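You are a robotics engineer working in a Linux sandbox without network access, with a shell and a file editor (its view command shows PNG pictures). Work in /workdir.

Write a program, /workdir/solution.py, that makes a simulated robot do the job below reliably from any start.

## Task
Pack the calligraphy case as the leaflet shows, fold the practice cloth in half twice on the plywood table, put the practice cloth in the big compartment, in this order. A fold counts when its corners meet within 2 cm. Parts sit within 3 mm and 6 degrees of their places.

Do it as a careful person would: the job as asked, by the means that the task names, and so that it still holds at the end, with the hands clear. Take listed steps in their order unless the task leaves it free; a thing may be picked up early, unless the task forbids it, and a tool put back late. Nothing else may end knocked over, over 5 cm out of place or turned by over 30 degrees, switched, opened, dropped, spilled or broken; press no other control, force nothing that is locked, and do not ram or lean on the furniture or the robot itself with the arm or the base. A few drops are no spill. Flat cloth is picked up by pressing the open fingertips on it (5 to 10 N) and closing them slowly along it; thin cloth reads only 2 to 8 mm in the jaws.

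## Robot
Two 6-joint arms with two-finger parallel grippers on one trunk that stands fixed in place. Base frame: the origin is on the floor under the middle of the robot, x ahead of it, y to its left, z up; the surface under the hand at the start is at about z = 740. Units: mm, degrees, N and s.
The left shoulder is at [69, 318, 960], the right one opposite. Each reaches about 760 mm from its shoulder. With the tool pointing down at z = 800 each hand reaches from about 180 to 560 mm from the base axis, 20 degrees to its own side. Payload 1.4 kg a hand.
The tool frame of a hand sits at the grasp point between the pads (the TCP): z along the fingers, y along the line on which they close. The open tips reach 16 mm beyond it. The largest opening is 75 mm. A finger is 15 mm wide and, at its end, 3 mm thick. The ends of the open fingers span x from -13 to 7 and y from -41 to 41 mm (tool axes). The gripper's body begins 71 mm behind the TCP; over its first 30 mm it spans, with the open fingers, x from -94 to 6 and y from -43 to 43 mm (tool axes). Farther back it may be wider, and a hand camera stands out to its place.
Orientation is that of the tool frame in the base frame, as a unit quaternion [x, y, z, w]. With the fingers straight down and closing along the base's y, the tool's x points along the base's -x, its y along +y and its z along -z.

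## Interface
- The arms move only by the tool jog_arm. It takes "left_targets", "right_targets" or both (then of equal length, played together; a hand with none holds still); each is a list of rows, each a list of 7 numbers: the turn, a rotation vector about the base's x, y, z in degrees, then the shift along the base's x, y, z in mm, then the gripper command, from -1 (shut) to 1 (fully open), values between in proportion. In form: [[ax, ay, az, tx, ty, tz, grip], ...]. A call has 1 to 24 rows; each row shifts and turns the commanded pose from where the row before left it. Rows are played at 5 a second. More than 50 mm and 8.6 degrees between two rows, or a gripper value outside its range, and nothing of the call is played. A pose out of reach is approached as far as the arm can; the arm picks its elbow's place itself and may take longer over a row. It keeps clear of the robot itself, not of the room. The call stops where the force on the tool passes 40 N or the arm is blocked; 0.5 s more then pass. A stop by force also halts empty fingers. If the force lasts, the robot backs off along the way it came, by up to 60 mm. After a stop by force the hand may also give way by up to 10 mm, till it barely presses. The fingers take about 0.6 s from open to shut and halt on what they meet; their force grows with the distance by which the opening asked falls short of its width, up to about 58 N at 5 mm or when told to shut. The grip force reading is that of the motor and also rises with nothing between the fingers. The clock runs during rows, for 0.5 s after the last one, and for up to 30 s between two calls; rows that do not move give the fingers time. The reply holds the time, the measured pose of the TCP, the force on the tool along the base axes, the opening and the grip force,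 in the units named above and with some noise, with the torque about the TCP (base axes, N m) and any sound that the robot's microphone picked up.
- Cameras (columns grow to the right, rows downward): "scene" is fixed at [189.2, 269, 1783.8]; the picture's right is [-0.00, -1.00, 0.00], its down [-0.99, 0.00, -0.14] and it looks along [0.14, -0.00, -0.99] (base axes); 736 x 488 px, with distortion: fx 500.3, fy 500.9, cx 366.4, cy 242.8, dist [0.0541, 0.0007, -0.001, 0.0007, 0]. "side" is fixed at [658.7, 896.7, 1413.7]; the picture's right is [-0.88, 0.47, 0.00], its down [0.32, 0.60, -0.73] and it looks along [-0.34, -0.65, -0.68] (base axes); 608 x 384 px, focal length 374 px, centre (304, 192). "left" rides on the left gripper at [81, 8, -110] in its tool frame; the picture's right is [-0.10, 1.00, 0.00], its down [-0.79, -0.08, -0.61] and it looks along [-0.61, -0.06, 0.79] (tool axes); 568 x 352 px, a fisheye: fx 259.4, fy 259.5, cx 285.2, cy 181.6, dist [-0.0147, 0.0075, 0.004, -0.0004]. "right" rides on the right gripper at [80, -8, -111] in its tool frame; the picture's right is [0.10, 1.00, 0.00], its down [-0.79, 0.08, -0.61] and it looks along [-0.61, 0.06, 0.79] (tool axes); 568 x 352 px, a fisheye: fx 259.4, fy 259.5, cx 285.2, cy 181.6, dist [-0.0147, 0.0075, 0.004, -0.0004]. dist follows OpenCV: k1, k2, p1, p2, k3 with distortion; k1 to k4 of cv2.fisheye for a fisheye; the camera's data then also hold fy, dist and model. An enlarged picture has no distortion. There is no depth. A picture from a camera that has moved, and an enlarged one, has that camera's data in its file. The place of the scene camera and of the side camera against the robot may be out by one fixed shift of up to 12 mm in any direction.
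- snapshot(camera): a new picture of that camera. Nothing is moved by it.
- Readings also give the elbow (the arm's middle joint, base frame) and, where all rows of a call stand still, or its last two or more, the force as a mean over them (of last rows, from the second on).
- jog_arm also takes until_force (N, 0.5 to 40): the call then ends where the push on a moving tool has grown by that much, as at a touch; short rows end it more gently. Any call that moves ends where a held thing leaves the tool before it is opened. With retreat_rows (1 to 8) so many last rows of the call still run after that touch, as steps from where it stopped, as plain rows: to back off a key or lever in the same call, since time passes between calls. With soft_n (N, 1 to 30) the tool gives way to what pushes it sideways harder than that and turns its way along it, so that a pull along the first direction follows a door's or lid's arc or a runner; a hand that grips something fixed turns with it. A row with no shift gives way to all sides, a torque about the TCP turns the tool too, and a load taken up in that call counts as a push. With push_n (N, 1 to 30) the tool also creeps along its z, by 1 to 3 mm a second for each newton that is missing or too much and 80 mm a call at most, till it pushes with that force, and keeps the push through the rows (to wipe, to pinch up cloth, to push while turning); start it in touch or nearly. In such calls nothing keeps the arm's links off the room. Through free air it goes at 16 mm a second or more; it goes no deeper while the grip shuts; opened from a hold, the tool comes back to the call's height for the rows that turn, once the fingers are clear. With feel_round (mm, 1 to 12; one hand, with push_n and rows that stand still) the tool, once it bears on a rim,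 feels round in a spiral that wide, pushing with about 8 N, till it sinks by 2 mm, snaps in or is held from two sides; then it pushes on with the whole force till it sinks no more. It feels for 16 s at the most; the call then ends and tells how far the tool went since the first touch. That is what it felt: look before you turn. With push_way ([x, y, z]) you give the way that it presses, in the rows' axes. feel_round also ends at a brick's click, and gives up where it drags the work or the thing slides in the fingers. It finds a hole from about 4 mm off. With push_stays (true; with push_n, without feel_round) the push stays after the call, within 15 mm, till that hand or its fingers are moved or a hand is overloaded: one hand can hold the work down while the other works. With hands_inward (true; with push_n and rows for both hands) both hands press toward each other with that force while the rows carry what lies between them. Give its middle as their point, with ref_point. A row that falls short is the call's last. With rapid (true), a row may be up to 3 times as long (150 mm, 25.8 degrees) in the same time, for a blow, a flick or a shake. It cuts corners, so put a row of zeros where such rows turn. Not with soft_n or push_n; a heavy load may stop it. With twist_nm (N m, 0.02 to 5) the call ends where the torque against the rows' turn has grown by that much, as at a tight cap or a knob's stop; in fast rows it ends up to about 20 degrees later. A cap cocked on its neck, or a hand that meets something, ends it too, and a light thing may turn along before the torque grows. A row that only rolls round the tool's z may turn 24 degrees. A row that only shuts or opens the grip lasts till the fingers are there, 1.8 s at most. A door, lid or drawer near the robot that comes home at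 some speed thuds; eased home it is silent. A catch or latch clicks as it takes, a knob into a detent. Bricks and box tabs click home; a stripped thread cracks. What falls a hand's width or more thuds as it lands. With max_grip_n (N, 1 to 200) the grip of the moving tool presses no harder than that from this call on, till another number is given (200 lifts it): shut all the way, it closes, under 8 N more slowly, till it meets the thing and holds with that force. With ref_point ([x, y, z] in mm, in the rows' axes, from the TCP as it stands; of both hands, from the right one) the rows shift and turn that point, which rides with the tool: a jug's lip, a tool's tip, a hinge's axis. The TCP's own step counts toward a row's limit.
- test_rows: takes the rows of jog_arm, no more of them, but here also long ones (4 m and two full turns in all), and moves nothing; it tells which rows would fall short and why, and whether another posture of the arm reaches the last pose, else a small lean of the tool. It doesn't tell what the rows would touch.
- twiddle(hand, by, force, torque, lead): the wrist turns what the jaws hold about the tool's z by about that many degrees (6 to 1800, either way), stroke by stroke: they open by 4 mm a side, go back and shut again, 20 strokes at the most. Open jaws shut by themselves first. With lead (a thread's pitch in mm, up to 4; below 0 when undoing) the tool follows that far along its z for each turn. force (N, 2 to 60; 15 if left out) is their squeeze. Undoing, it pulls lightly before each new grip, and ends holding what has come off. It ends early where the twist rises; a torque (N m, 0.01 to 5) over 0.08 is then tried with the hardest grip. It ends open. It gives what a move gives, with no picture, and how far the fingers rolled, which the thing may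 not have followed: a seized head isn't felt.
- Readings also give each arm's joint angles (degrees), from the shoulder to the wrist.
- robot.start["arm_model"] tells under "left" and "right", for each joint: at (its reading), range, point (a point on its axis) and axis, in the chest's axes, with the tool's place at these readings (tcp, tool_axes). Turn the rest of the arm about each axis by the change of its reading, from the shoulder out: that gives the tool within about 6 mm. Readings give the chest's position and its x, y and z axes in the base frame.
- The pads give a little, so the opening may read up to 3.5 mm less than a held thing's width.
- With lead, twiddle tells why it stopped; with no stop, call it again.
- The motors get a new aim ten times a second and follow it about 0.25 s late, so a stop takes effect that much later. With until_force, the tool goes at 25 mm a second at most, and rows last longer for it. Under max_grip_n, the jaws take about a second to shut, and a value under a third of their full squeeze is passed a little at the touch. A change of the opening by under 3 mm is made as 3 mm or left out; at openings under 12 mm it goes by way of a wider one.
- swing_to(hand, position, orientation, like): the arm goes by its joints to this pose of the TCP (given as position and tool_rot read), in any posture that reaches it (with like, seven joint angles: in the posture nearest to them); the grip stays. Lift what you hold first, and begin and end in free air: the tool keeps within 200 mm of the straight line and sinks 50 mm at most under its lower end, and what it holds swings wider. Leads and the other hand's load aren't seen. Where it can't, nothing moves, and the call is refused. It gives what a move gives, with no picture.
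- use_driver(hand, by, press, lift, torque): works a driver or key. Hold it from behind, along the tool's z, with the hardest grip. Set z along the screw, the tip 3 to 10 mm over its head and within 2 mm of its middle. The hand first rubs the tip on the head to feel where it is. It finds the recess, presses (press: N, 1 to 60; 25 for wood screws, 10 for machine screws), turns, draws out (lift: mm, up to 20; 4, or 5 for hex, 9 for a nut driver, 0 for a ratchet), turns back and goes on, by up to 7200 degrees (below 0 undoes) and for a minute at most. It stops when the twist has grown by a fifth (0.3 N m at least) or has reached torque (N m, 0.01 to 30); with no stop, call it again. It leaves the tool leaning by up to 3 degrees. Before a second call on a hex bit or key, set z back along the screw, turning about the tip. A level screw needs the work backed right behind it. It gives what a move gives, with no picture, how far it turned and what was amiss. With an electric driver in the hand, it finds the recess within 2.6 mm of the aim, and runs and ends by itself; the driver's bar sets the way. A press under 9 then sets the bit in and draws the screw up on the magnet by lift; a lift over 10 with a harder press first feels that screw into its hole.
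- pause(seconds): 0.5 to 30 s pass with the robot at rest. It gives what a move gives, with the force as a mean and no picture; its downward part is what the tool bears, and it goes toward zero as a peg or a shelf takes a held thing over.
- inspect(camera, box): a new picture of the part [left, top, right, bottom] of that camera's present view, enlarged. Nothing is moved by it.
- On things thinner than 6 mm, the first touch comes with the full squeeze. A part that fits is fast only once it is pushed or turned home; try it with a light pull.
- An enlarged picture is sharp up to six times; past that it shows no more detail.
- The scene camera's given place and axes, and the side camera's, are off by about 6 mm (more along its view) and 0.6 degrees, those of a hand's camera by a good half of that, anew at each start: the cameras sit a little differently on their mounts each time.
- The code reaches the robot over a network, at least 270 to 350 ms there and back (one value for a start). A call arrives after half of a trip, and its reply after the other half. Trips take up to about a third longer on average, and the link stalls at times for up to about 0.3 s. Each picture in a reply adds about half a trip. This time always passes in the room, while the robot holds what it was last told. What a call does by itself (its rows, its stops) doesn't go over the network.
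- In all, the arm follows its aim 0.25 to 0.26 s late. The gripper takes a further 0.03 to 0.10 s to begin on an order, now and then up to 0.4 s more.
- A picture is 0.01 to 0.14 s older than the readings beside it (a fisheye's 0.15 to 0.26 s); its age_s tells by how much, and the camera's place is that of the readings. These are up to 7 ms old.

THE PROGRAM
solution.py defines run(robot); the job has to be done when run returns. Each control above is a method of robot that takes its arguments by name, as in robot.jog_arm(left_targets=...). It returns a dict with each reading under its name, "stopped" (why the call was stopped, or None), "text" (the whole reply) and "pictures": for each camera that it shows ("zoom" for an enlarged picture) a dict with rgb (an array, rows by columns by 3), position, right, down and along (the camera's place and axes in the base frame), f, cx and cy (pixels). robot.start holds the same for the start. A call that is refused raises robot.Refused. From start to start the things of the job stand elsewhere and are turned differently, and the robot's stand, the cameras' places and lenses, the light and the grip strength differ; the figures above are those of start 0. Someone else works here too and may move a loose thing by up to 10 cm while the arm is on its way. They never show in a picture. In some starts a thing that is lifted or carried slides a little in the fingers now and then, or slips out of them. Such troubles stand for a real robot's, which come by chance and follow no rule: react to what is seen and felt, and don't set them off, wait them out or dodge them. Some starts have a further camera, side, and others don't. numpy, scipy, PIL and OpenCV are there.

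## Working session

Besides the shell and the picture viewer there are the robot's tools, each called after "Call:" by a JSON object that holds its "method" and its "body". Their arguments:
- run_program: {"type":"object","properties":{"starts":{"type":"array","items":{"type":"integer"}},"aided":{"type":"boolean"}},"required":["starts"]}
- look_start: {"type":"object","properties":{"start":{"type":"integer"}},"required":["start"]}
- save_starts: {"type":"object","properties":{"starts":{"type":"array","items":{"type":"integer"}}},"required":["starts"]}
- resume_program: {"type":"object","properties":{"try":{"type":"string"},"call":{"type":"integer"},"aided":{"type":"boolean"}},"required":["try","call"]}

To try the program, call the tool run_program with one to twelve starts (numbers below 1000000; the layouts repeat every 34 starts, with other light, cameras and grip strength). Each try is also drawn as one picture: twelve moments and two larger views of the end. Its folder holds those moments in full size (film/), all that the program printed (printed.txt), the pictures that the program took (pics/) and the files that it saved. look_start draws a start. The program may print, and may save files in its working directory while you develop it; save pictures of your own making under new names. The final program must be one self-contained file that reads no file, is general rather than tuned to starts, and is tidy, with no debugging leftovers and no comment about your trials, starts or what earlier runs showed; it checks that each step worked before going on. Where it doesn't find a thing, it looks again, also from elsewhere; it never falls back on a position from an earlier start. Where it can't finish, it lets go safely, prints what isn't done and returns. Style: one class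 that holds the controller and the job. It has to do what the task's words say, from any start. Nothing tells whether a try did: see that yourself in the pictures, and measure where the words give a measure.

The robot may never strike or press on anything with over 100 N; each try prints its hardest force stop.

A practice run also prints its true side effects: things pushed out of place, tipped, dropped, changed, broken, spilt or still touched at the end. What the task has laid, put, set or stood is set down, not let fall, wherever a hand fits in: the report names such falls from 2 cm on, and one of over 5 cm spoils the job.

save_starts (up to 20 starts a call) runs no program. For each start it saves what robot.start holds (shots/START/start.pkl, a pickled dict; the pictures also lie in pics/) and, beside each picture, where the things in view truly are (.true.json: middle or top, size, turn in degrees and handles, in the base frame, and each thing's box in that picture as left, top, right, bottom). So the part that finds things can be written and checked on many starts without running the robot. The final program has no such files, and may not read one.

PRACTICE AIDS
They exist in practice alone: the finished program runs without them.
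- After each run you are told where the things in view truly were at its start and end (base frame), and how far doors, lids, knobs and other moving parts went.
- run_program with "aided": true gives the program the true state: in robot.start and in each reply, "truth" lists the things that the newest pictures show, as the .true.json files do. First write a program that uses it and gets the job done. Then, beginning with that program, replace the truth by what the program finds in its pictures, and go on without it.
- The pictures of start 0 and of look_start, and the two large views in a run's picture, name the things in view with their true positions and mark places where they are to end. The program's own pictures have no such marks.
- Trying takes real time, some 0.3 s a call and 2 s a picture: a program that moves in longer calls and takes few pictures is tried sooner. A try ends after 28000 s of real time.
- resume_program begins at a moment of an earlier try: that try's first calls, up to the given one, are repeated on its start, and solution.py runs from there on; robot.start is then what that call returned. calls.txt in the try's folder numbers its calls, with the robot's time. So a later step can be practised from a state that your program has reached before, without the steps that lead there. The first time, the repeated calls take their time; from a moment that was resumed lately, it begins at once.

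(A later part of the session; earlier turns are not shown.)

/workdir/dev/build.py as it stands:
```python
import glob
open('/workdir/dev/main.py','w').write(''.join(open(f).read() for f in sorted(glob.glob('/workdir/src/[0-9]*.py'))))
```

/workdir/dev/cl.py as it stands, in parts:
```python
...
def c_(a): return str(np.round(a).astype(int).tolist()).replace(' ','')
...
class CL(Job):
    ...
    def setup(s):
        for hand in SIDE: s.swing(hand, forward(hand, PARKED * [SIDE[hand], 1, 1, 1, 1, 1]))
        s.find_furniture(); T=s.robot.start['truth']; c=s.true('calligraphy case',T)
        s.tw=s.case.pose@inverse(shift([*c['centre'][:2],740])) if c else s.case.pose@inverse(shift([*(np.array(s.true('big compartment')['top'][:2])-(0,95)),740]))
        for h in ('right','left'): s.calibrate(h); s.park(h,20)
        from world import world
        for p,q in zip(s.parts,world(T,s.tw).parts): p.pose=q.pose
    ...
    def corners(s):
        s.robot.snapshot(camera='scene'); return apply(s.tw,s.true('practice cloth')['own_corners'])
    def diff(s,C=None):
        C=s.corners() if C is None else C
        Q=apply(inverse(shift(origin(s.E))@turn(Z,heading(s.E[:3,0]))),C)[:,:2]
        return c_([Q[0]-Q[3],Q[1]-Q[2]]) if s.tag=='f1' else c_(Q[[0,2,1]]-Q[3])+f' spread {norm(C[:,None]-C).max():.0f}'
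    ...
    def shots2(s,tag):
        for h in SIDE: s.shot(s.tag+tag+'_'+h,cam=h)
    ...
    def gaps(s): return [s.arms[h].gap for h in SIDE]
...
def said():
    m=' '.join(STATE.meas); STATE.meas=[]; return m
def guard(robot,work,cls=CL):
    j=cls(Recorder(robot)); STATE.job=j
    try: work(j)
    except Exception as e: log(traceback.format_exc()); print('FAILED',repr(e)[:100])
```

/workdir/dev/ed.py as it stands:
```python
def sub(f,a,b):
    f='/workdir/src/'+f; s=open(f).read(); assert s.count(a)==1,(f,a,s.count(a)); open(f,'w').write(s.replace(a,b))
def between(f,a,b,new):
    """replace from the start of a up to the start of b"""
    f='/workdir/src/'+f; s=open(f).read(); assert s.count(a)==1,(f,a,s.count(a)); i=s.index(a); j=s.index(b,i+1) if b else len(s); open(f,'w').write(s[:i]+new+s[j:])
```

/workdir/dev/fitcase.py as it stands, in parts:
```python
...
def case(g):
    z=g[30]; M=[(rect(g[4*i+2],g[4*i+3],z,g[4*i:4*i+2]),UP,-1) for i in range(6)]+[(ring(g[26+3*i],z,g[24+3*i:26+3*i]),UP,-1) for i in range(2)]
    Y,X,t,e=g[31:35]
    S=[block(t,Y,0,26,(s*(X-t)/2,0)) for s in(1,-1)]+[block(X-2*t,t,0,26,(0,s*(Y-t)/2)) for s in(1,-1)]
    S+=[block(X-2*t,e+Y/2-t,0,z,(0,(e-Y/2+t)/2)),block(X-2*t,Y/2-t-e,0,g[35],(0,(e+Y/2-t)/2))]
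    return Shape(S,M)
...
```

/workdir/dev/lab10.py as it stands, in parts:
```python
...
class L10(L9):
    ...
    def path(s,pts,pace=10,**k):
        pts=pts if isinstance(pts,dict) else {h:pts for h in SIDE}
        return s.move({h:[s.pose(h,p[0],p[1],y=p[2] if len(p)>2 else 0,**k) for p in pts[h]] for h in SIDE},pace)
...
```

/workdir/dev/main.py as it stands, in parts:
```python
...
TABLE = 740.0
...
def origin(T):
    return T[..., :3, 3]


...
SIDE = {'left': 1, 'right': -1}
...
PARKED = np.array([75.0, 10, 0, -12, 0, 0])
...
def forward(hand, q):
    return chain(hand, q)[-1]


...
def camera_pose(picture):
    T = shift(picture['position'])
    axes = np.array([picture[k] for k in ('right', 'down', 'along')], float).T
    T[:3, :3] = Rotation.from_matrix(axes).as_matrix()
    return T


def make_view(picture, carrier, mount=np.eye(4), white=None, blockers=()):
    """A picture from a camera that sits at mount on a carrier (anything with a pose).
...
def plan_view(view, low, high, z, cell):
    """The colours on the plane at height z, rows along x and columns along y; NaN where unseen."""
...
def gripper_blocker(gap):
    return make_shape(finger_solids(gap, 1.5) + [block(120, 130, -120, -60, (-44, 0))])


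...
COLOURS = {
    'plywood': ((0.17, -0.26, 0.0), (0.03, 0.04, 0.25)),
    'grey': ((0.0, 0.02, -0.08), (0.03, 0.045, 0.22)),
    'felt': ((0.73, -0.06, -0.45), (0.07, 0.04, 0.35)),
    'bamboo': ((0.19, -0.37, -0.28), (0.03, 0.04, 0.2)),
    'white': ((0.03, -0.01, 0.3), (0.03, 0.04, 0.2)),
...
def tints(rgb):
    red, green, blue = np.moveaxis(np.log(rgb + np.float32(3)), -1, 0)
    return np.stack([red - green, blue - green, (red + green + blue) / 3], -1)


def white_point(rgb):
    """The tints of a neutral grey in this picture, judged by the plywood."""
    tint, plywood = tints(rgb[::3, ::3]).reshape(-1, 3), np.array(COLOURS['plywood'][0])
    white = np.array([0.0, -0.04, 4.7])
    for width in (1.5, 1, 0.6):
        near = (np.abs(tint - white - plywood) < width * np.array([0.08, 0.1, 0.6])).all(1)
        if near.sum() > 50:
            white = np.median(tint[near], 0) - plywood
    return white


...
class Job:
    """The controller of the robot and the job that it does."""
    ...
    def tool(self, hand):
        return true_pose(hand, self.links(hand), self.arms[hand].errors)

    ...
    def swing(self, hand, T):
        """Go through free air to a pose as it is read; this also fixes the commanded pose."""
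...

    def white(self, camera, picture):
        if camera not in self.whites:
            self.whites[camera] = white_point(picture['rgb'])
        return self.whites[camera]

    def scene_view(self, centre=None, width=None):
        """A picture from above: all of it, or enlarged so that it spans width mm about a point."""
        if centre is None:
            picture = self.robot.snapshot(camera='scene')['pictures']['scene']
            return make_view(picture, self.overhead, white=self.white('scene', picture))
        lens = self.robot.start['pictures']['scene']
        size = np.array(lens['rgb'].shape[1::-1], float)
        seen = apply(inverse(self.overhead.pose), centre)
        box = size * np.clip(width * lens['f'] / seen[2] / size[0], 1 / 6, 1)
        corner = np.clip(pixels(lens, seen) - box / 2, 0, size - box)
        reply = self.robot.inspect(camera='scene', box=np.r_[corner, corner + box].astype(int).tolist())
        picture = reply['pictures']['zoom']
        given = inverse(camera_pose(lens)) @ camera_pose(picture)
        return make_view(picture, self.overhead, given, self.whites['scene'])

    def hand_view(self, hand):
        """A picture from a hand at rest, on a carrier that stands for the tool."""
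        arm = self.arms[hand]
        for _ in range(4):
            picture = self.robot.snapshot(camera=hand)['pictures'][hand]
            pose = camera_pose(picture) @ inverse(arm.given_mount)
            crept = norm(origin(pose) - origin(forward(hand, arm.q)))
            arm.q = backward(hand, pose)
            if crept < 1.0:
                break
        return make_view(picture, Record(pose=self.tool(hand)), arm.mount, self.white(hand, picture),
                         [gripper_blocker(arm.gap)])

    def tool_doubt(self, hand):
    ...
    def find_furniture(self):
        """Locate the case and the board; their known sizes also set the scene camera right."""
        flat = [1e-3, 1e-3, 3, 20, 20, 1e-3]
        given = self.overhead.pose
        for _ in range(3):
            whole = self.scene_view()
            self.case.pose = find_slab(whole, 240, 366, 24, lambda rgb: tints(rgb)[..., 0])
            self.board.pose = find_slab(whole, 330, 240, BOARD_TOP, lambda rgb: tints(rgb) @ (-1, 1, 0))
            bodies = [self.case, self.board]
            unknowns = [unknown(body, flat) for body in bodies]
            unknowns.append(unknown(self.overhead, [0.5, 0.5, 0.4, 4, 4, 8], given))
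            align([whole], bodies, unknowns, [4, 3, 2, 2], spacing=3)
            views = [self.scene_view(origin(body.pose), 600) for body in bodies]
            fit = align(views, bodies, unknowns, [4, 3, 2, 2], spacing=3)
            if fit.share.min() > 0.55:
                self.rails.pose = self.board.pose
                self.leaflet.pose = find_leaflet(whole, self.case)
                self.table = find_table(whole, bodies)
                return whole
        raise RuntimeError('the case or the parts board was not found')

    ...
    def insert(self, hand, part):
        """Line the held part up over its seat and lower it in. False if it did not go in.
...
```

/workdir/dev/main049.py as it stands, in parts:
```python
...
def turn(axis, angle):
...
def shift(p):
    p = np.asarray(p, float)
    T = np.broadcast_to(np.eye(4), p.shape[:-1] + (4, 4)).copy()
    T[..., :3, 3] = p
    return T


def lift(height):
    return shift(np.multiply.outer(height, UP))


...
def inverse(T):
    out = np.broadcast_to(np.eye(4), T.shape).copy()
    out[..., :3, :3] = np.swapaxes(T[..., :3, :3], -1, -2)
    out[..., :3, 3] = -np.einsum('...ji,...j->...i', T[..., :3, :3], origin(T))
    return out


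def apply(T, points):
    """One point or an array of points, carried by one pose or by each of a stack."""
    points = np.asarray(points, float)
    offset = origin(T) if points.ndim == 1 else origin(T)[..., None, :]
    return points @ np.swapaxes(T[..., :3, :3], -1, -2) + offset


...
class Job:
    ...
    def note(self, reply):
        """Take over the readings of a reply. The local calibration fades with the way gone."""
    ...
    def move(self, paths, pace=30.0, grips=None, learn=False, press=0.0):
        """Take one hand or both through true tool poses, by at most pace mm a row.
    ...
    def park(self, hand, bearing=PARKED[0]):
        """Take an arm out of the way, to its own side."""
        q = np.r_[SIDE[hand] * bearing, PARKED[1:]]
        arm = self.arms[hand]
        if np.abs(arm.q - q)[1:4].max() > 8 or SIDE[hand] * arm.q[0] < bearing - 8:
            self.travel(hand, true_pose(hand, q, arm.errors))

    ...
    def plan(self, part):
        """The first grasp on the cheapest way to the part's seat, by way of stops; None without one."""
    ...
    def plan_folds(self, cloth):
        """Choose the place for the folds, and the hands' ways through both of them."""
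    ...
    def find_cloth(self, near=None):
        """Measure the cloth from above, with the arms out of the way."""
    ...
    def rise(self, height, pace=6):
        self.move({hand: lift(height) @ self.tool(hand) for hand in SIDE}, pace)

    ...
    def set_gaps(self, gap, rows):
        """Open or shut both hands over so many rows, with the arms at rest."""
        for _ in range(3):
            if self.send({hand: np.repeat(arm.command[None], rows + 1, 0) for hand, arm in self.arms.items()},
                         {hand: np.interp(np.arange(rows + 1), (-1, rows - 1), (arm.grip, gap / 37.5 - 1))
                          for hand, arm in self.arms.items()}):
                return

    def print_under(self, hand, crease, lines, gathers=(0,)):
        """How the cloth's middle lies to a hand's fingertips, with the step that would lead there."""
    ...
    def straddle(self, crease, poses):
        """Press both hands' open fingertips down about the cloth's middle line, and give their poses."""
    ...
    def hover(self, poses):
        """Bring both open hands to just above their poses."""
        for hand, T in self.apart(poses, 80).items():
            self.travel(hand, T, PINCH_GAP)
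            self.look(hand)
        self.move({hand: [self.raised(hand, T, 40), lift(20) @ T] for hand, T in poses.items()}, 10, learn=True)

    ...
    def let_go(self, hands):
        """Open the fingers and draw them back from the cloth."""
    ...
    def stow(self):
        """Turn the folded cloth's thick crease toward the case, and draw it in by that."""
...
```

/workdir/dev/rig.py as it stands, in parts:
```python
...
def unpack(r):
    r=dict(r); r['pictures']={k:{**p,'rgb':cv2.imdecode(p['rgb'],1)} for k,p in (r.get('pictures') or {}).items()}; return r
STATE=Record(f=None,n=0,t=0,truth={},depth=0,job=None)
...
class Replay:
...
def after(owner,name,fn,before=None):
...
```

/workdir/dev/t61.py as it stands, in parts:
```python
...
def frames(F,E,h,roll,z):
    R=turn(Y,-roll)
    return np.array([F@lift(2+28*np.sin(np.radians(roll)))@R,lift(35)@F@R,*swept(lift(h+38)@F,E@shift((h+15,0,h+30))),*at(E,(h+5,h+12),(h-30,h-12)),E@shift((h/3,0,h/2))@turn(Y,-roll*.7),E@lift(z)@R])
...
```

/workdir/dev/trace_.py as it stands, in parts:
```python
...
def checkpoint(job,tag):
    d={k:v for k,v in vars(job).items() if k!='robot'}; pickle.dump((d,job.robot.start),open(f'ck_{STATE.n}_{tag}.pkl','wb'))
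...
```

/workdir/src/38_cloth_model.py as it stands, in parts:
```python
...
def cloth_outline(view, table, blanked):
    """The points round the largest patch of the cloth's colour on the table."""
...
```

```bash
cd /workdir; cp dev/main.py dev/main050.py; python - <<'E'
import sys; sys.path.insert(0,'dev')
from ed import *
between('37_search.py','def white_point(rgb):','    white = np.array([0.0, -0.04, 4.7])','''def white_point(view, case):
    """The tints of a neutral grey in a picture, judged by the plywood round the case."""
    middle, plywood = origin(case.pose)[:2], np.array(COLOURS['plywood'][0])
    tint = tints(plan_view(view, middle - (190, 320), middle + (190, 620), TABLE, 4)).reshape(-1, 3)
''')
between('40_control.py','    def white(self, camera, picture):','    def scene_view','')
sub('40_control.py',"white=self.white('scene', picture))","white=self.whites.get('scene'))")
sub('40_control.py',"given, self.whites['scene'])","given, self.whites.get('scene'))")
sub('40_control.py',"""        return make_view(picture, Record(pose=self.tool(hand)), arm.mount, self.white(hand, picture),
                         [gripper_blocker(arm.gap)])
""","""        view = make_view(picture, Record(pose=self.tool(hand)), arm.mount, self.whites.get(hand),
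                         [gripper_blocker(arm.gap)])
        if view.white is None:
            view.white = self.whites[hand] = white_point(view, self.case)
        return view
""")
sub('40_control.py',"""                self.rails.pose = self.board.pose
""","""                self.rails.pose = self.board.pose
                whole.white = self.whites['scene'] = white_point(whole, self.case)
""")
E
python dev/build.py; cat > dev/t121.py <<'E'
import sys; sys.path.insert(0,'/workdir/dev')
from rig import *
import glob, main050
for d in sorted(glob.glob('runs/04[5-9]_start*')):
    STATE.f=open('/dev/null','w')
    R=Replay(d); j=Job(R)
    try:
        for hand in SIDE: j.swing(hand, forward(hand, PARKED * [SIDE[hand], 1, 1, 1, 1, 1]))
        whole=j.find_furniture()
    except Done as e: print(d,'done',e); continue
    out=[j.whites['scene']-main050.white_point(whole.picture['rgb'])]
    for h in ('right','left'):
        p=[unpack(r) for n,k,r in R.c if n=='snapshot' and k['camera']==h][0]['pictures'][h]
        v=make_view(p,Record(pose=camera_pose(p))); out.append(white_point(v,j.case)-main050.white_point(p['rgb']))
    if np.abs(np.array(out)/(0.012,0.015,0.12)).max()>1: print(d[5:],j.whites['scene'],*out)
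E
time python dev/t121.py
```

```text
045_start129 [-0.03 -0.02  4.82] [-0.01  0.02  0.06] [-0.    0.    0.01] [-0.    0.01  0.06]
045_start130 [ 0.03 -0.02  4.65] [-0.01  0.02  0.03] [0.   0.01 0.  ] [-0.    0.    0.11]
045_start3 [-0.03 -0.06  5.  ] [-0.01  0.02 -0.  ] [ 0.    0.   -0.02] [-0.    0.01 -0.03]
045_start42 [-0.04 -0.01  5.01] [-0.01  0.03  0.08] [ 0.    0.   -0.04] [-0.    0.01  0.05]
045_start85 [ 0.04 -0.1   4.58] [-0.    0.02  0.01] [-0.    0.01 -0.01] [-0.    0.01 -0.03]
045_start9 [ 0.07 -0.08  4.57] [-0.01  0.02 -0.05] [-0.    0.01  0.  ] [-0.    0.01  0.07]
046_start111 [-0.04 -0.02  4.78] [-0.    0.02  0.01] [ 0.    0.01 -0.01] [-0.    0.01  0.08]
046_start187 [ 0.01 -0.04  4.71] [-0.01  0.02  0.  ] [ 0.    0.01 -0.01] [-0.    0.01 -0.09]
046_start231 [ 0.04 -0.09  4.75] [-0.01  0.02  0.04] [-0.  0.  0.] [-0.    0.    0.07]
046_start3 [-0.03 -0.06  5.  ] [-0.01  0.02 -0.  ] [ 0.    0.   -0.02] [-0.    0.01 -0.02]
046_start76 [-0.01 -0.07  4.94] [ 0.1  -0.17  0.6 ] [ 0.    0.   -0.06] [-0.    0.01  0.03]
runs/047_start119 done (3, 'jog_arm')
047_start17 [ 0.01 -0.05  4.67] [-0.01  0.02 -0.  ] [-0.    0.01 -0.  ] [-0.    0.01 -0.02]
047_start3 [-0.03 -0.06  5.  ] [-0.01  0.02  0.  ] [ 0.    0.   -0.01] [-0.    0.   -0.02]
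047_start37 [-0.01 -0.01  4.93] [-0.01  0.02  0.05] [ 0.    0.   -0.08] [-0.    0.01  0.06]
047_start43 [ 0.   -0.04  4.75] [-0.    0.02 -0.04] [-0.    0.01  0.  ] [-0.    0.01  0.02]
047_start71 [-0.03 -0.01  4.71] [-0.01  0.03 -0.02] [0.03 0.01 0.5 ] [-0.    0.01 -0.06]
047_start77 [-0.04  0.01  5.  ] [-0.    0.02 -0.01] [-0.  0.  0.] [-0.    0.01  0.06]
048_start13 [ 0.01 -0.04  4.88] [-0.01  0.02  0.03] [ 0.    0.   -0.05] [-0.    0.    0.03]
048_start15 [-0.03  0.    4.8 ] [-0.01  0.02  0.03] [-0.    0.   -0.06] [-0.    0.01 -0.01]
048_start16 [ 0.01 -0.09  4.79] [-0.01  0.02  0.02] [-0.    0.01 -0.  ] [-0.01  0.    0.11]
048_start21 [ 0.01 -0.04  4.89] [-0.01  0.02  0.03] [0. 0. 0.] [-0.    0.    0.13]
048_start26 [ 0.   -0.04  4.84] [-0.02  0.03  0.06] [ 0.    0.   -0.03] [-0.   0.   0.1]
048_start3 [-0.03 -0.06  5.  ] [-0.01  0.02  0.  ] [ 0.    0.   -0.02] [-0.    0.   -0.02]
048_start31 [-0.04  0.02  4.83] [-0.01  0.02  0.05] [ 0. -0. -0.] [-0.    0.01  0.14]
048_start8 [-0.07  0.03  4.84] [-0.01  0.02  0.04] [ 0.    0.01 -0.04] [-0.    0.01  0.06]
049_start3 [-0.03 -0.06  5.  ] [-0.01  0.02  0.  ] [ 0.    0.   -0.02] [-0.    0.   -0.02]
049_start31 [-0.04  0.02  4.83] [-0.01  0.02  0.05] [ 0. -0. -0.] [-0.    0.01  0.14]
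049_start51 [-0.02 -0.02  4.95] [-0.    0.02  0.05] [-0.    0.01  0.01] [-0.    0.01  0.02]
049_start65 [-0.01 -0.02  4.97] [-0.01  0.02  0.03] [ 0.   -0.   -0.03] [-0.   -0.    0.06]
049_start75 [-0.   -0.03  4.62] [-0.01  0.02 -0.1 ] [-0.    0.   -0.04] [0.   0.   0.08]
049_start76 [-0.01 -0.07  4.94] [ 0.1  -0.17  0.6 ] [ 0.    0.   -0.05] [-0.    0.01  0.04]
049_start95 [-0.   -0.05  4.75] [-0.01  0.02  0.03] [ 0.    0.   -0.01] [-0.    0.01 -0.01]
049_start96 [ 0.03 -0.04  4.87] [-0.01  0.02  0.03] [-0.    0.   -0.02] [-0.    0.01  0.06]
real	1m26.752s
user	1m24.708s
sys	0m1.442s
```

```bash
cd /workdir; python - <<'E'
import sys; sys.path.insert(0,'dev')
from ed import *
between('37_search.py','def white_point(view, case):','def likeness','''def white_point(view, case):
    """The tints of a neutral grey in a picture, judged by the plywood, first by that round the case."""
    middle, plywood = origin(case.pose)[:2], np.array(COLOURS['plywood'][0])
    table = plan_view(view, middle - (190, 320), middle + (190, 620), TABLE, 4)
    white = np.array([0.0, -0.04, 4.7])
    for rgb, width in ((table, 1.5), (table, 1), (view.picture['rgb'][::3, ::3], 0.6)):
        tint = tints(rgb).reshape(-1, 3)
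        near = (np.abs(tint - white - plywood) < width * np.array([0.08, 0.1, 0.6])).all(1)
        if near.sum() > 50:
            white = np.median(tint[near], 0) - plywood
    return white


''')
between('38_cloth_model.py','def cloth_outline(view, table, blanked):','    low = table.min(0)','''def cloth_outline(view, table, blanked):
    """The points round the patch on the table that has the cloth's colour and most of its red print."""
''')
between('38_cloth_model.py','    return np.float32(low + max(outlines','def cloth_shape','''    red = np.nan_to_num(red)
    printed = cv2.GaussianBlur(red, (0, 0), 1.5) - cv2.GaussianBlur(red, (0, 0), 6) > 0.04
    printed &= cv2.erode(mask, np.ones((15, 15))) > 0
    shares = [printed[cv2.drawContours(np.zeros_like(mask), [line], 0, 1, -1) > 0].sum() for line in outlines]
    if max(shares, default=0) < 300:
        return None
    return np.float32(low + outlines[np.argmax(shares)][:, 0, ::-1])


''')
E
python dev/build.py; sed -i 's/04\[5-9\]/04[79]/' dev/t121.py; time python dev/t121.py
```

```text
runs/047_start119 done (3, 'jog_arm')
047_start71 [-0.02 -0.03  4.74] [-0.    0.    0.01] [0.03 0.01 0.5 ] [-0.    0.   -0.01]
049_start76 [-0.01 -0.07  4.94] [ 0.1  -0.17  0.59] [ 0.  0. -0.] [-0.  0.  0.]
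real	0m30.988s
user	0m30.602s
sys	0m0.341s
```

```bash
cd /workdir; tail -8 runs/047_start119/log.txt | cut -c1-220; grep -n "REFUSED" runs/047_start119/log.txt | cut -c1-250; grep -l REFUSED runs/04*/log.txt | wc -l
cat > dev/lab28.py <<'E'
from cl import *
GAP=34.0
M.PINCH_GAP=GAP
_lay=M.laying
def laying2(spine):
    out, up = (250, 250, 195, 160, 95, 42, 25, 0), np.array((176, 166, 150, 128, 75, 24, 8, 5))+(50-M.PINCH_GAP)/2*np.array((1,1,1,1,.5,0,0,0))
    return spine @ shift(np.c_[out, np.zeros(8), up]) @ turn(Y, -40)
M.laying=laying2
class L28(CL):
    def rel(s,S): return apply(inverse(S),s.corners())
    def pinch(s,plan):
        crease, poses = plan.frames[0], {hand: path[0] for hand, path in plan.paths.items()}
        s.hover(poses); poses = s.straddle(crease, poses); s.rub(s.stop_gap); s.shots2('half'); s.rise(1.5, 4); s.set_gaps(0, 1)
        pleats = [s.print_under(hand, crease, (79, 158), np.arange(5, 50)) for hand in SIDE]
        s.move({hand: [lift(2) @ s.tool(hand), lift(25) @ poses[hand]] for hand in SIDE}, 8)
        log('## P',' '.join(x.split('(')[0] for x in said().split()[-4:]),s.gaps())
    def lay(s,plan):
        s.E=plan.spine
        s.move({hand: path[2:-7] for hand, path in plan.paths.items()}, 18); s.note(s.robot.pause(seconds=1.5))
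        s.move({hand: path[-7:] for hand, path in plan.paths.items()}, 8); s.let_go(['right']); s.park('right',30)
    def flip(s,plan):
        S=plan.spine; way=plan.flip; A=s.rel(S); log('## f1',c_(A[0,:2]-A[3,:2]),c_(A[1,:2]-A[2,:2]))
        if abs(A[0,0]-A[3,0])>60: return False
        s.plan_=plan; checkpoint(s,'flip'); out=[]
        for part in (way[:8],way[6:4:-1],way[6:-1]):
            s.move({'left':part},12); C=s.rel(S); out.append(c_(C[0]-C[3])+'@'+c_(C[0,:2]))
        s.move({'left':way[-1]},5); s.let_go(['left']); s.tag='f2'
        log('## R',*out); log('## f2',s.diff()); return True
def work(j):
    j.stop_gap=14
    j.setup(); plan=j.plan_folds(j.find_cloth()); j.pinch(plan); j.lay(plan)
    if j.flip(plan):
        j.find_cloth(apply(plan.spine,(70,-70,0))); j.stow(); log('## in',j.diff(),c_(j.cloth.size))
after(Job,'scoop',lambda r,s,plan:log('## scoop',r))
def run(robot): guard(robot,work,L28)
E
cat > solution.py <<'E'
import sys; sys.path.insert(0,'/workdir/dev')
from lab28 import *
E
python -c "import solution"
```

```text
           ~~~~~~~~~~~~~~~~~~~~~^^^^^^
           ~~~~~~~~~~~~^^
Refused: it found no way there; nothing moved

1:[  1     2] REFUSED swing_to it found no way there; nothing moved
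2
```

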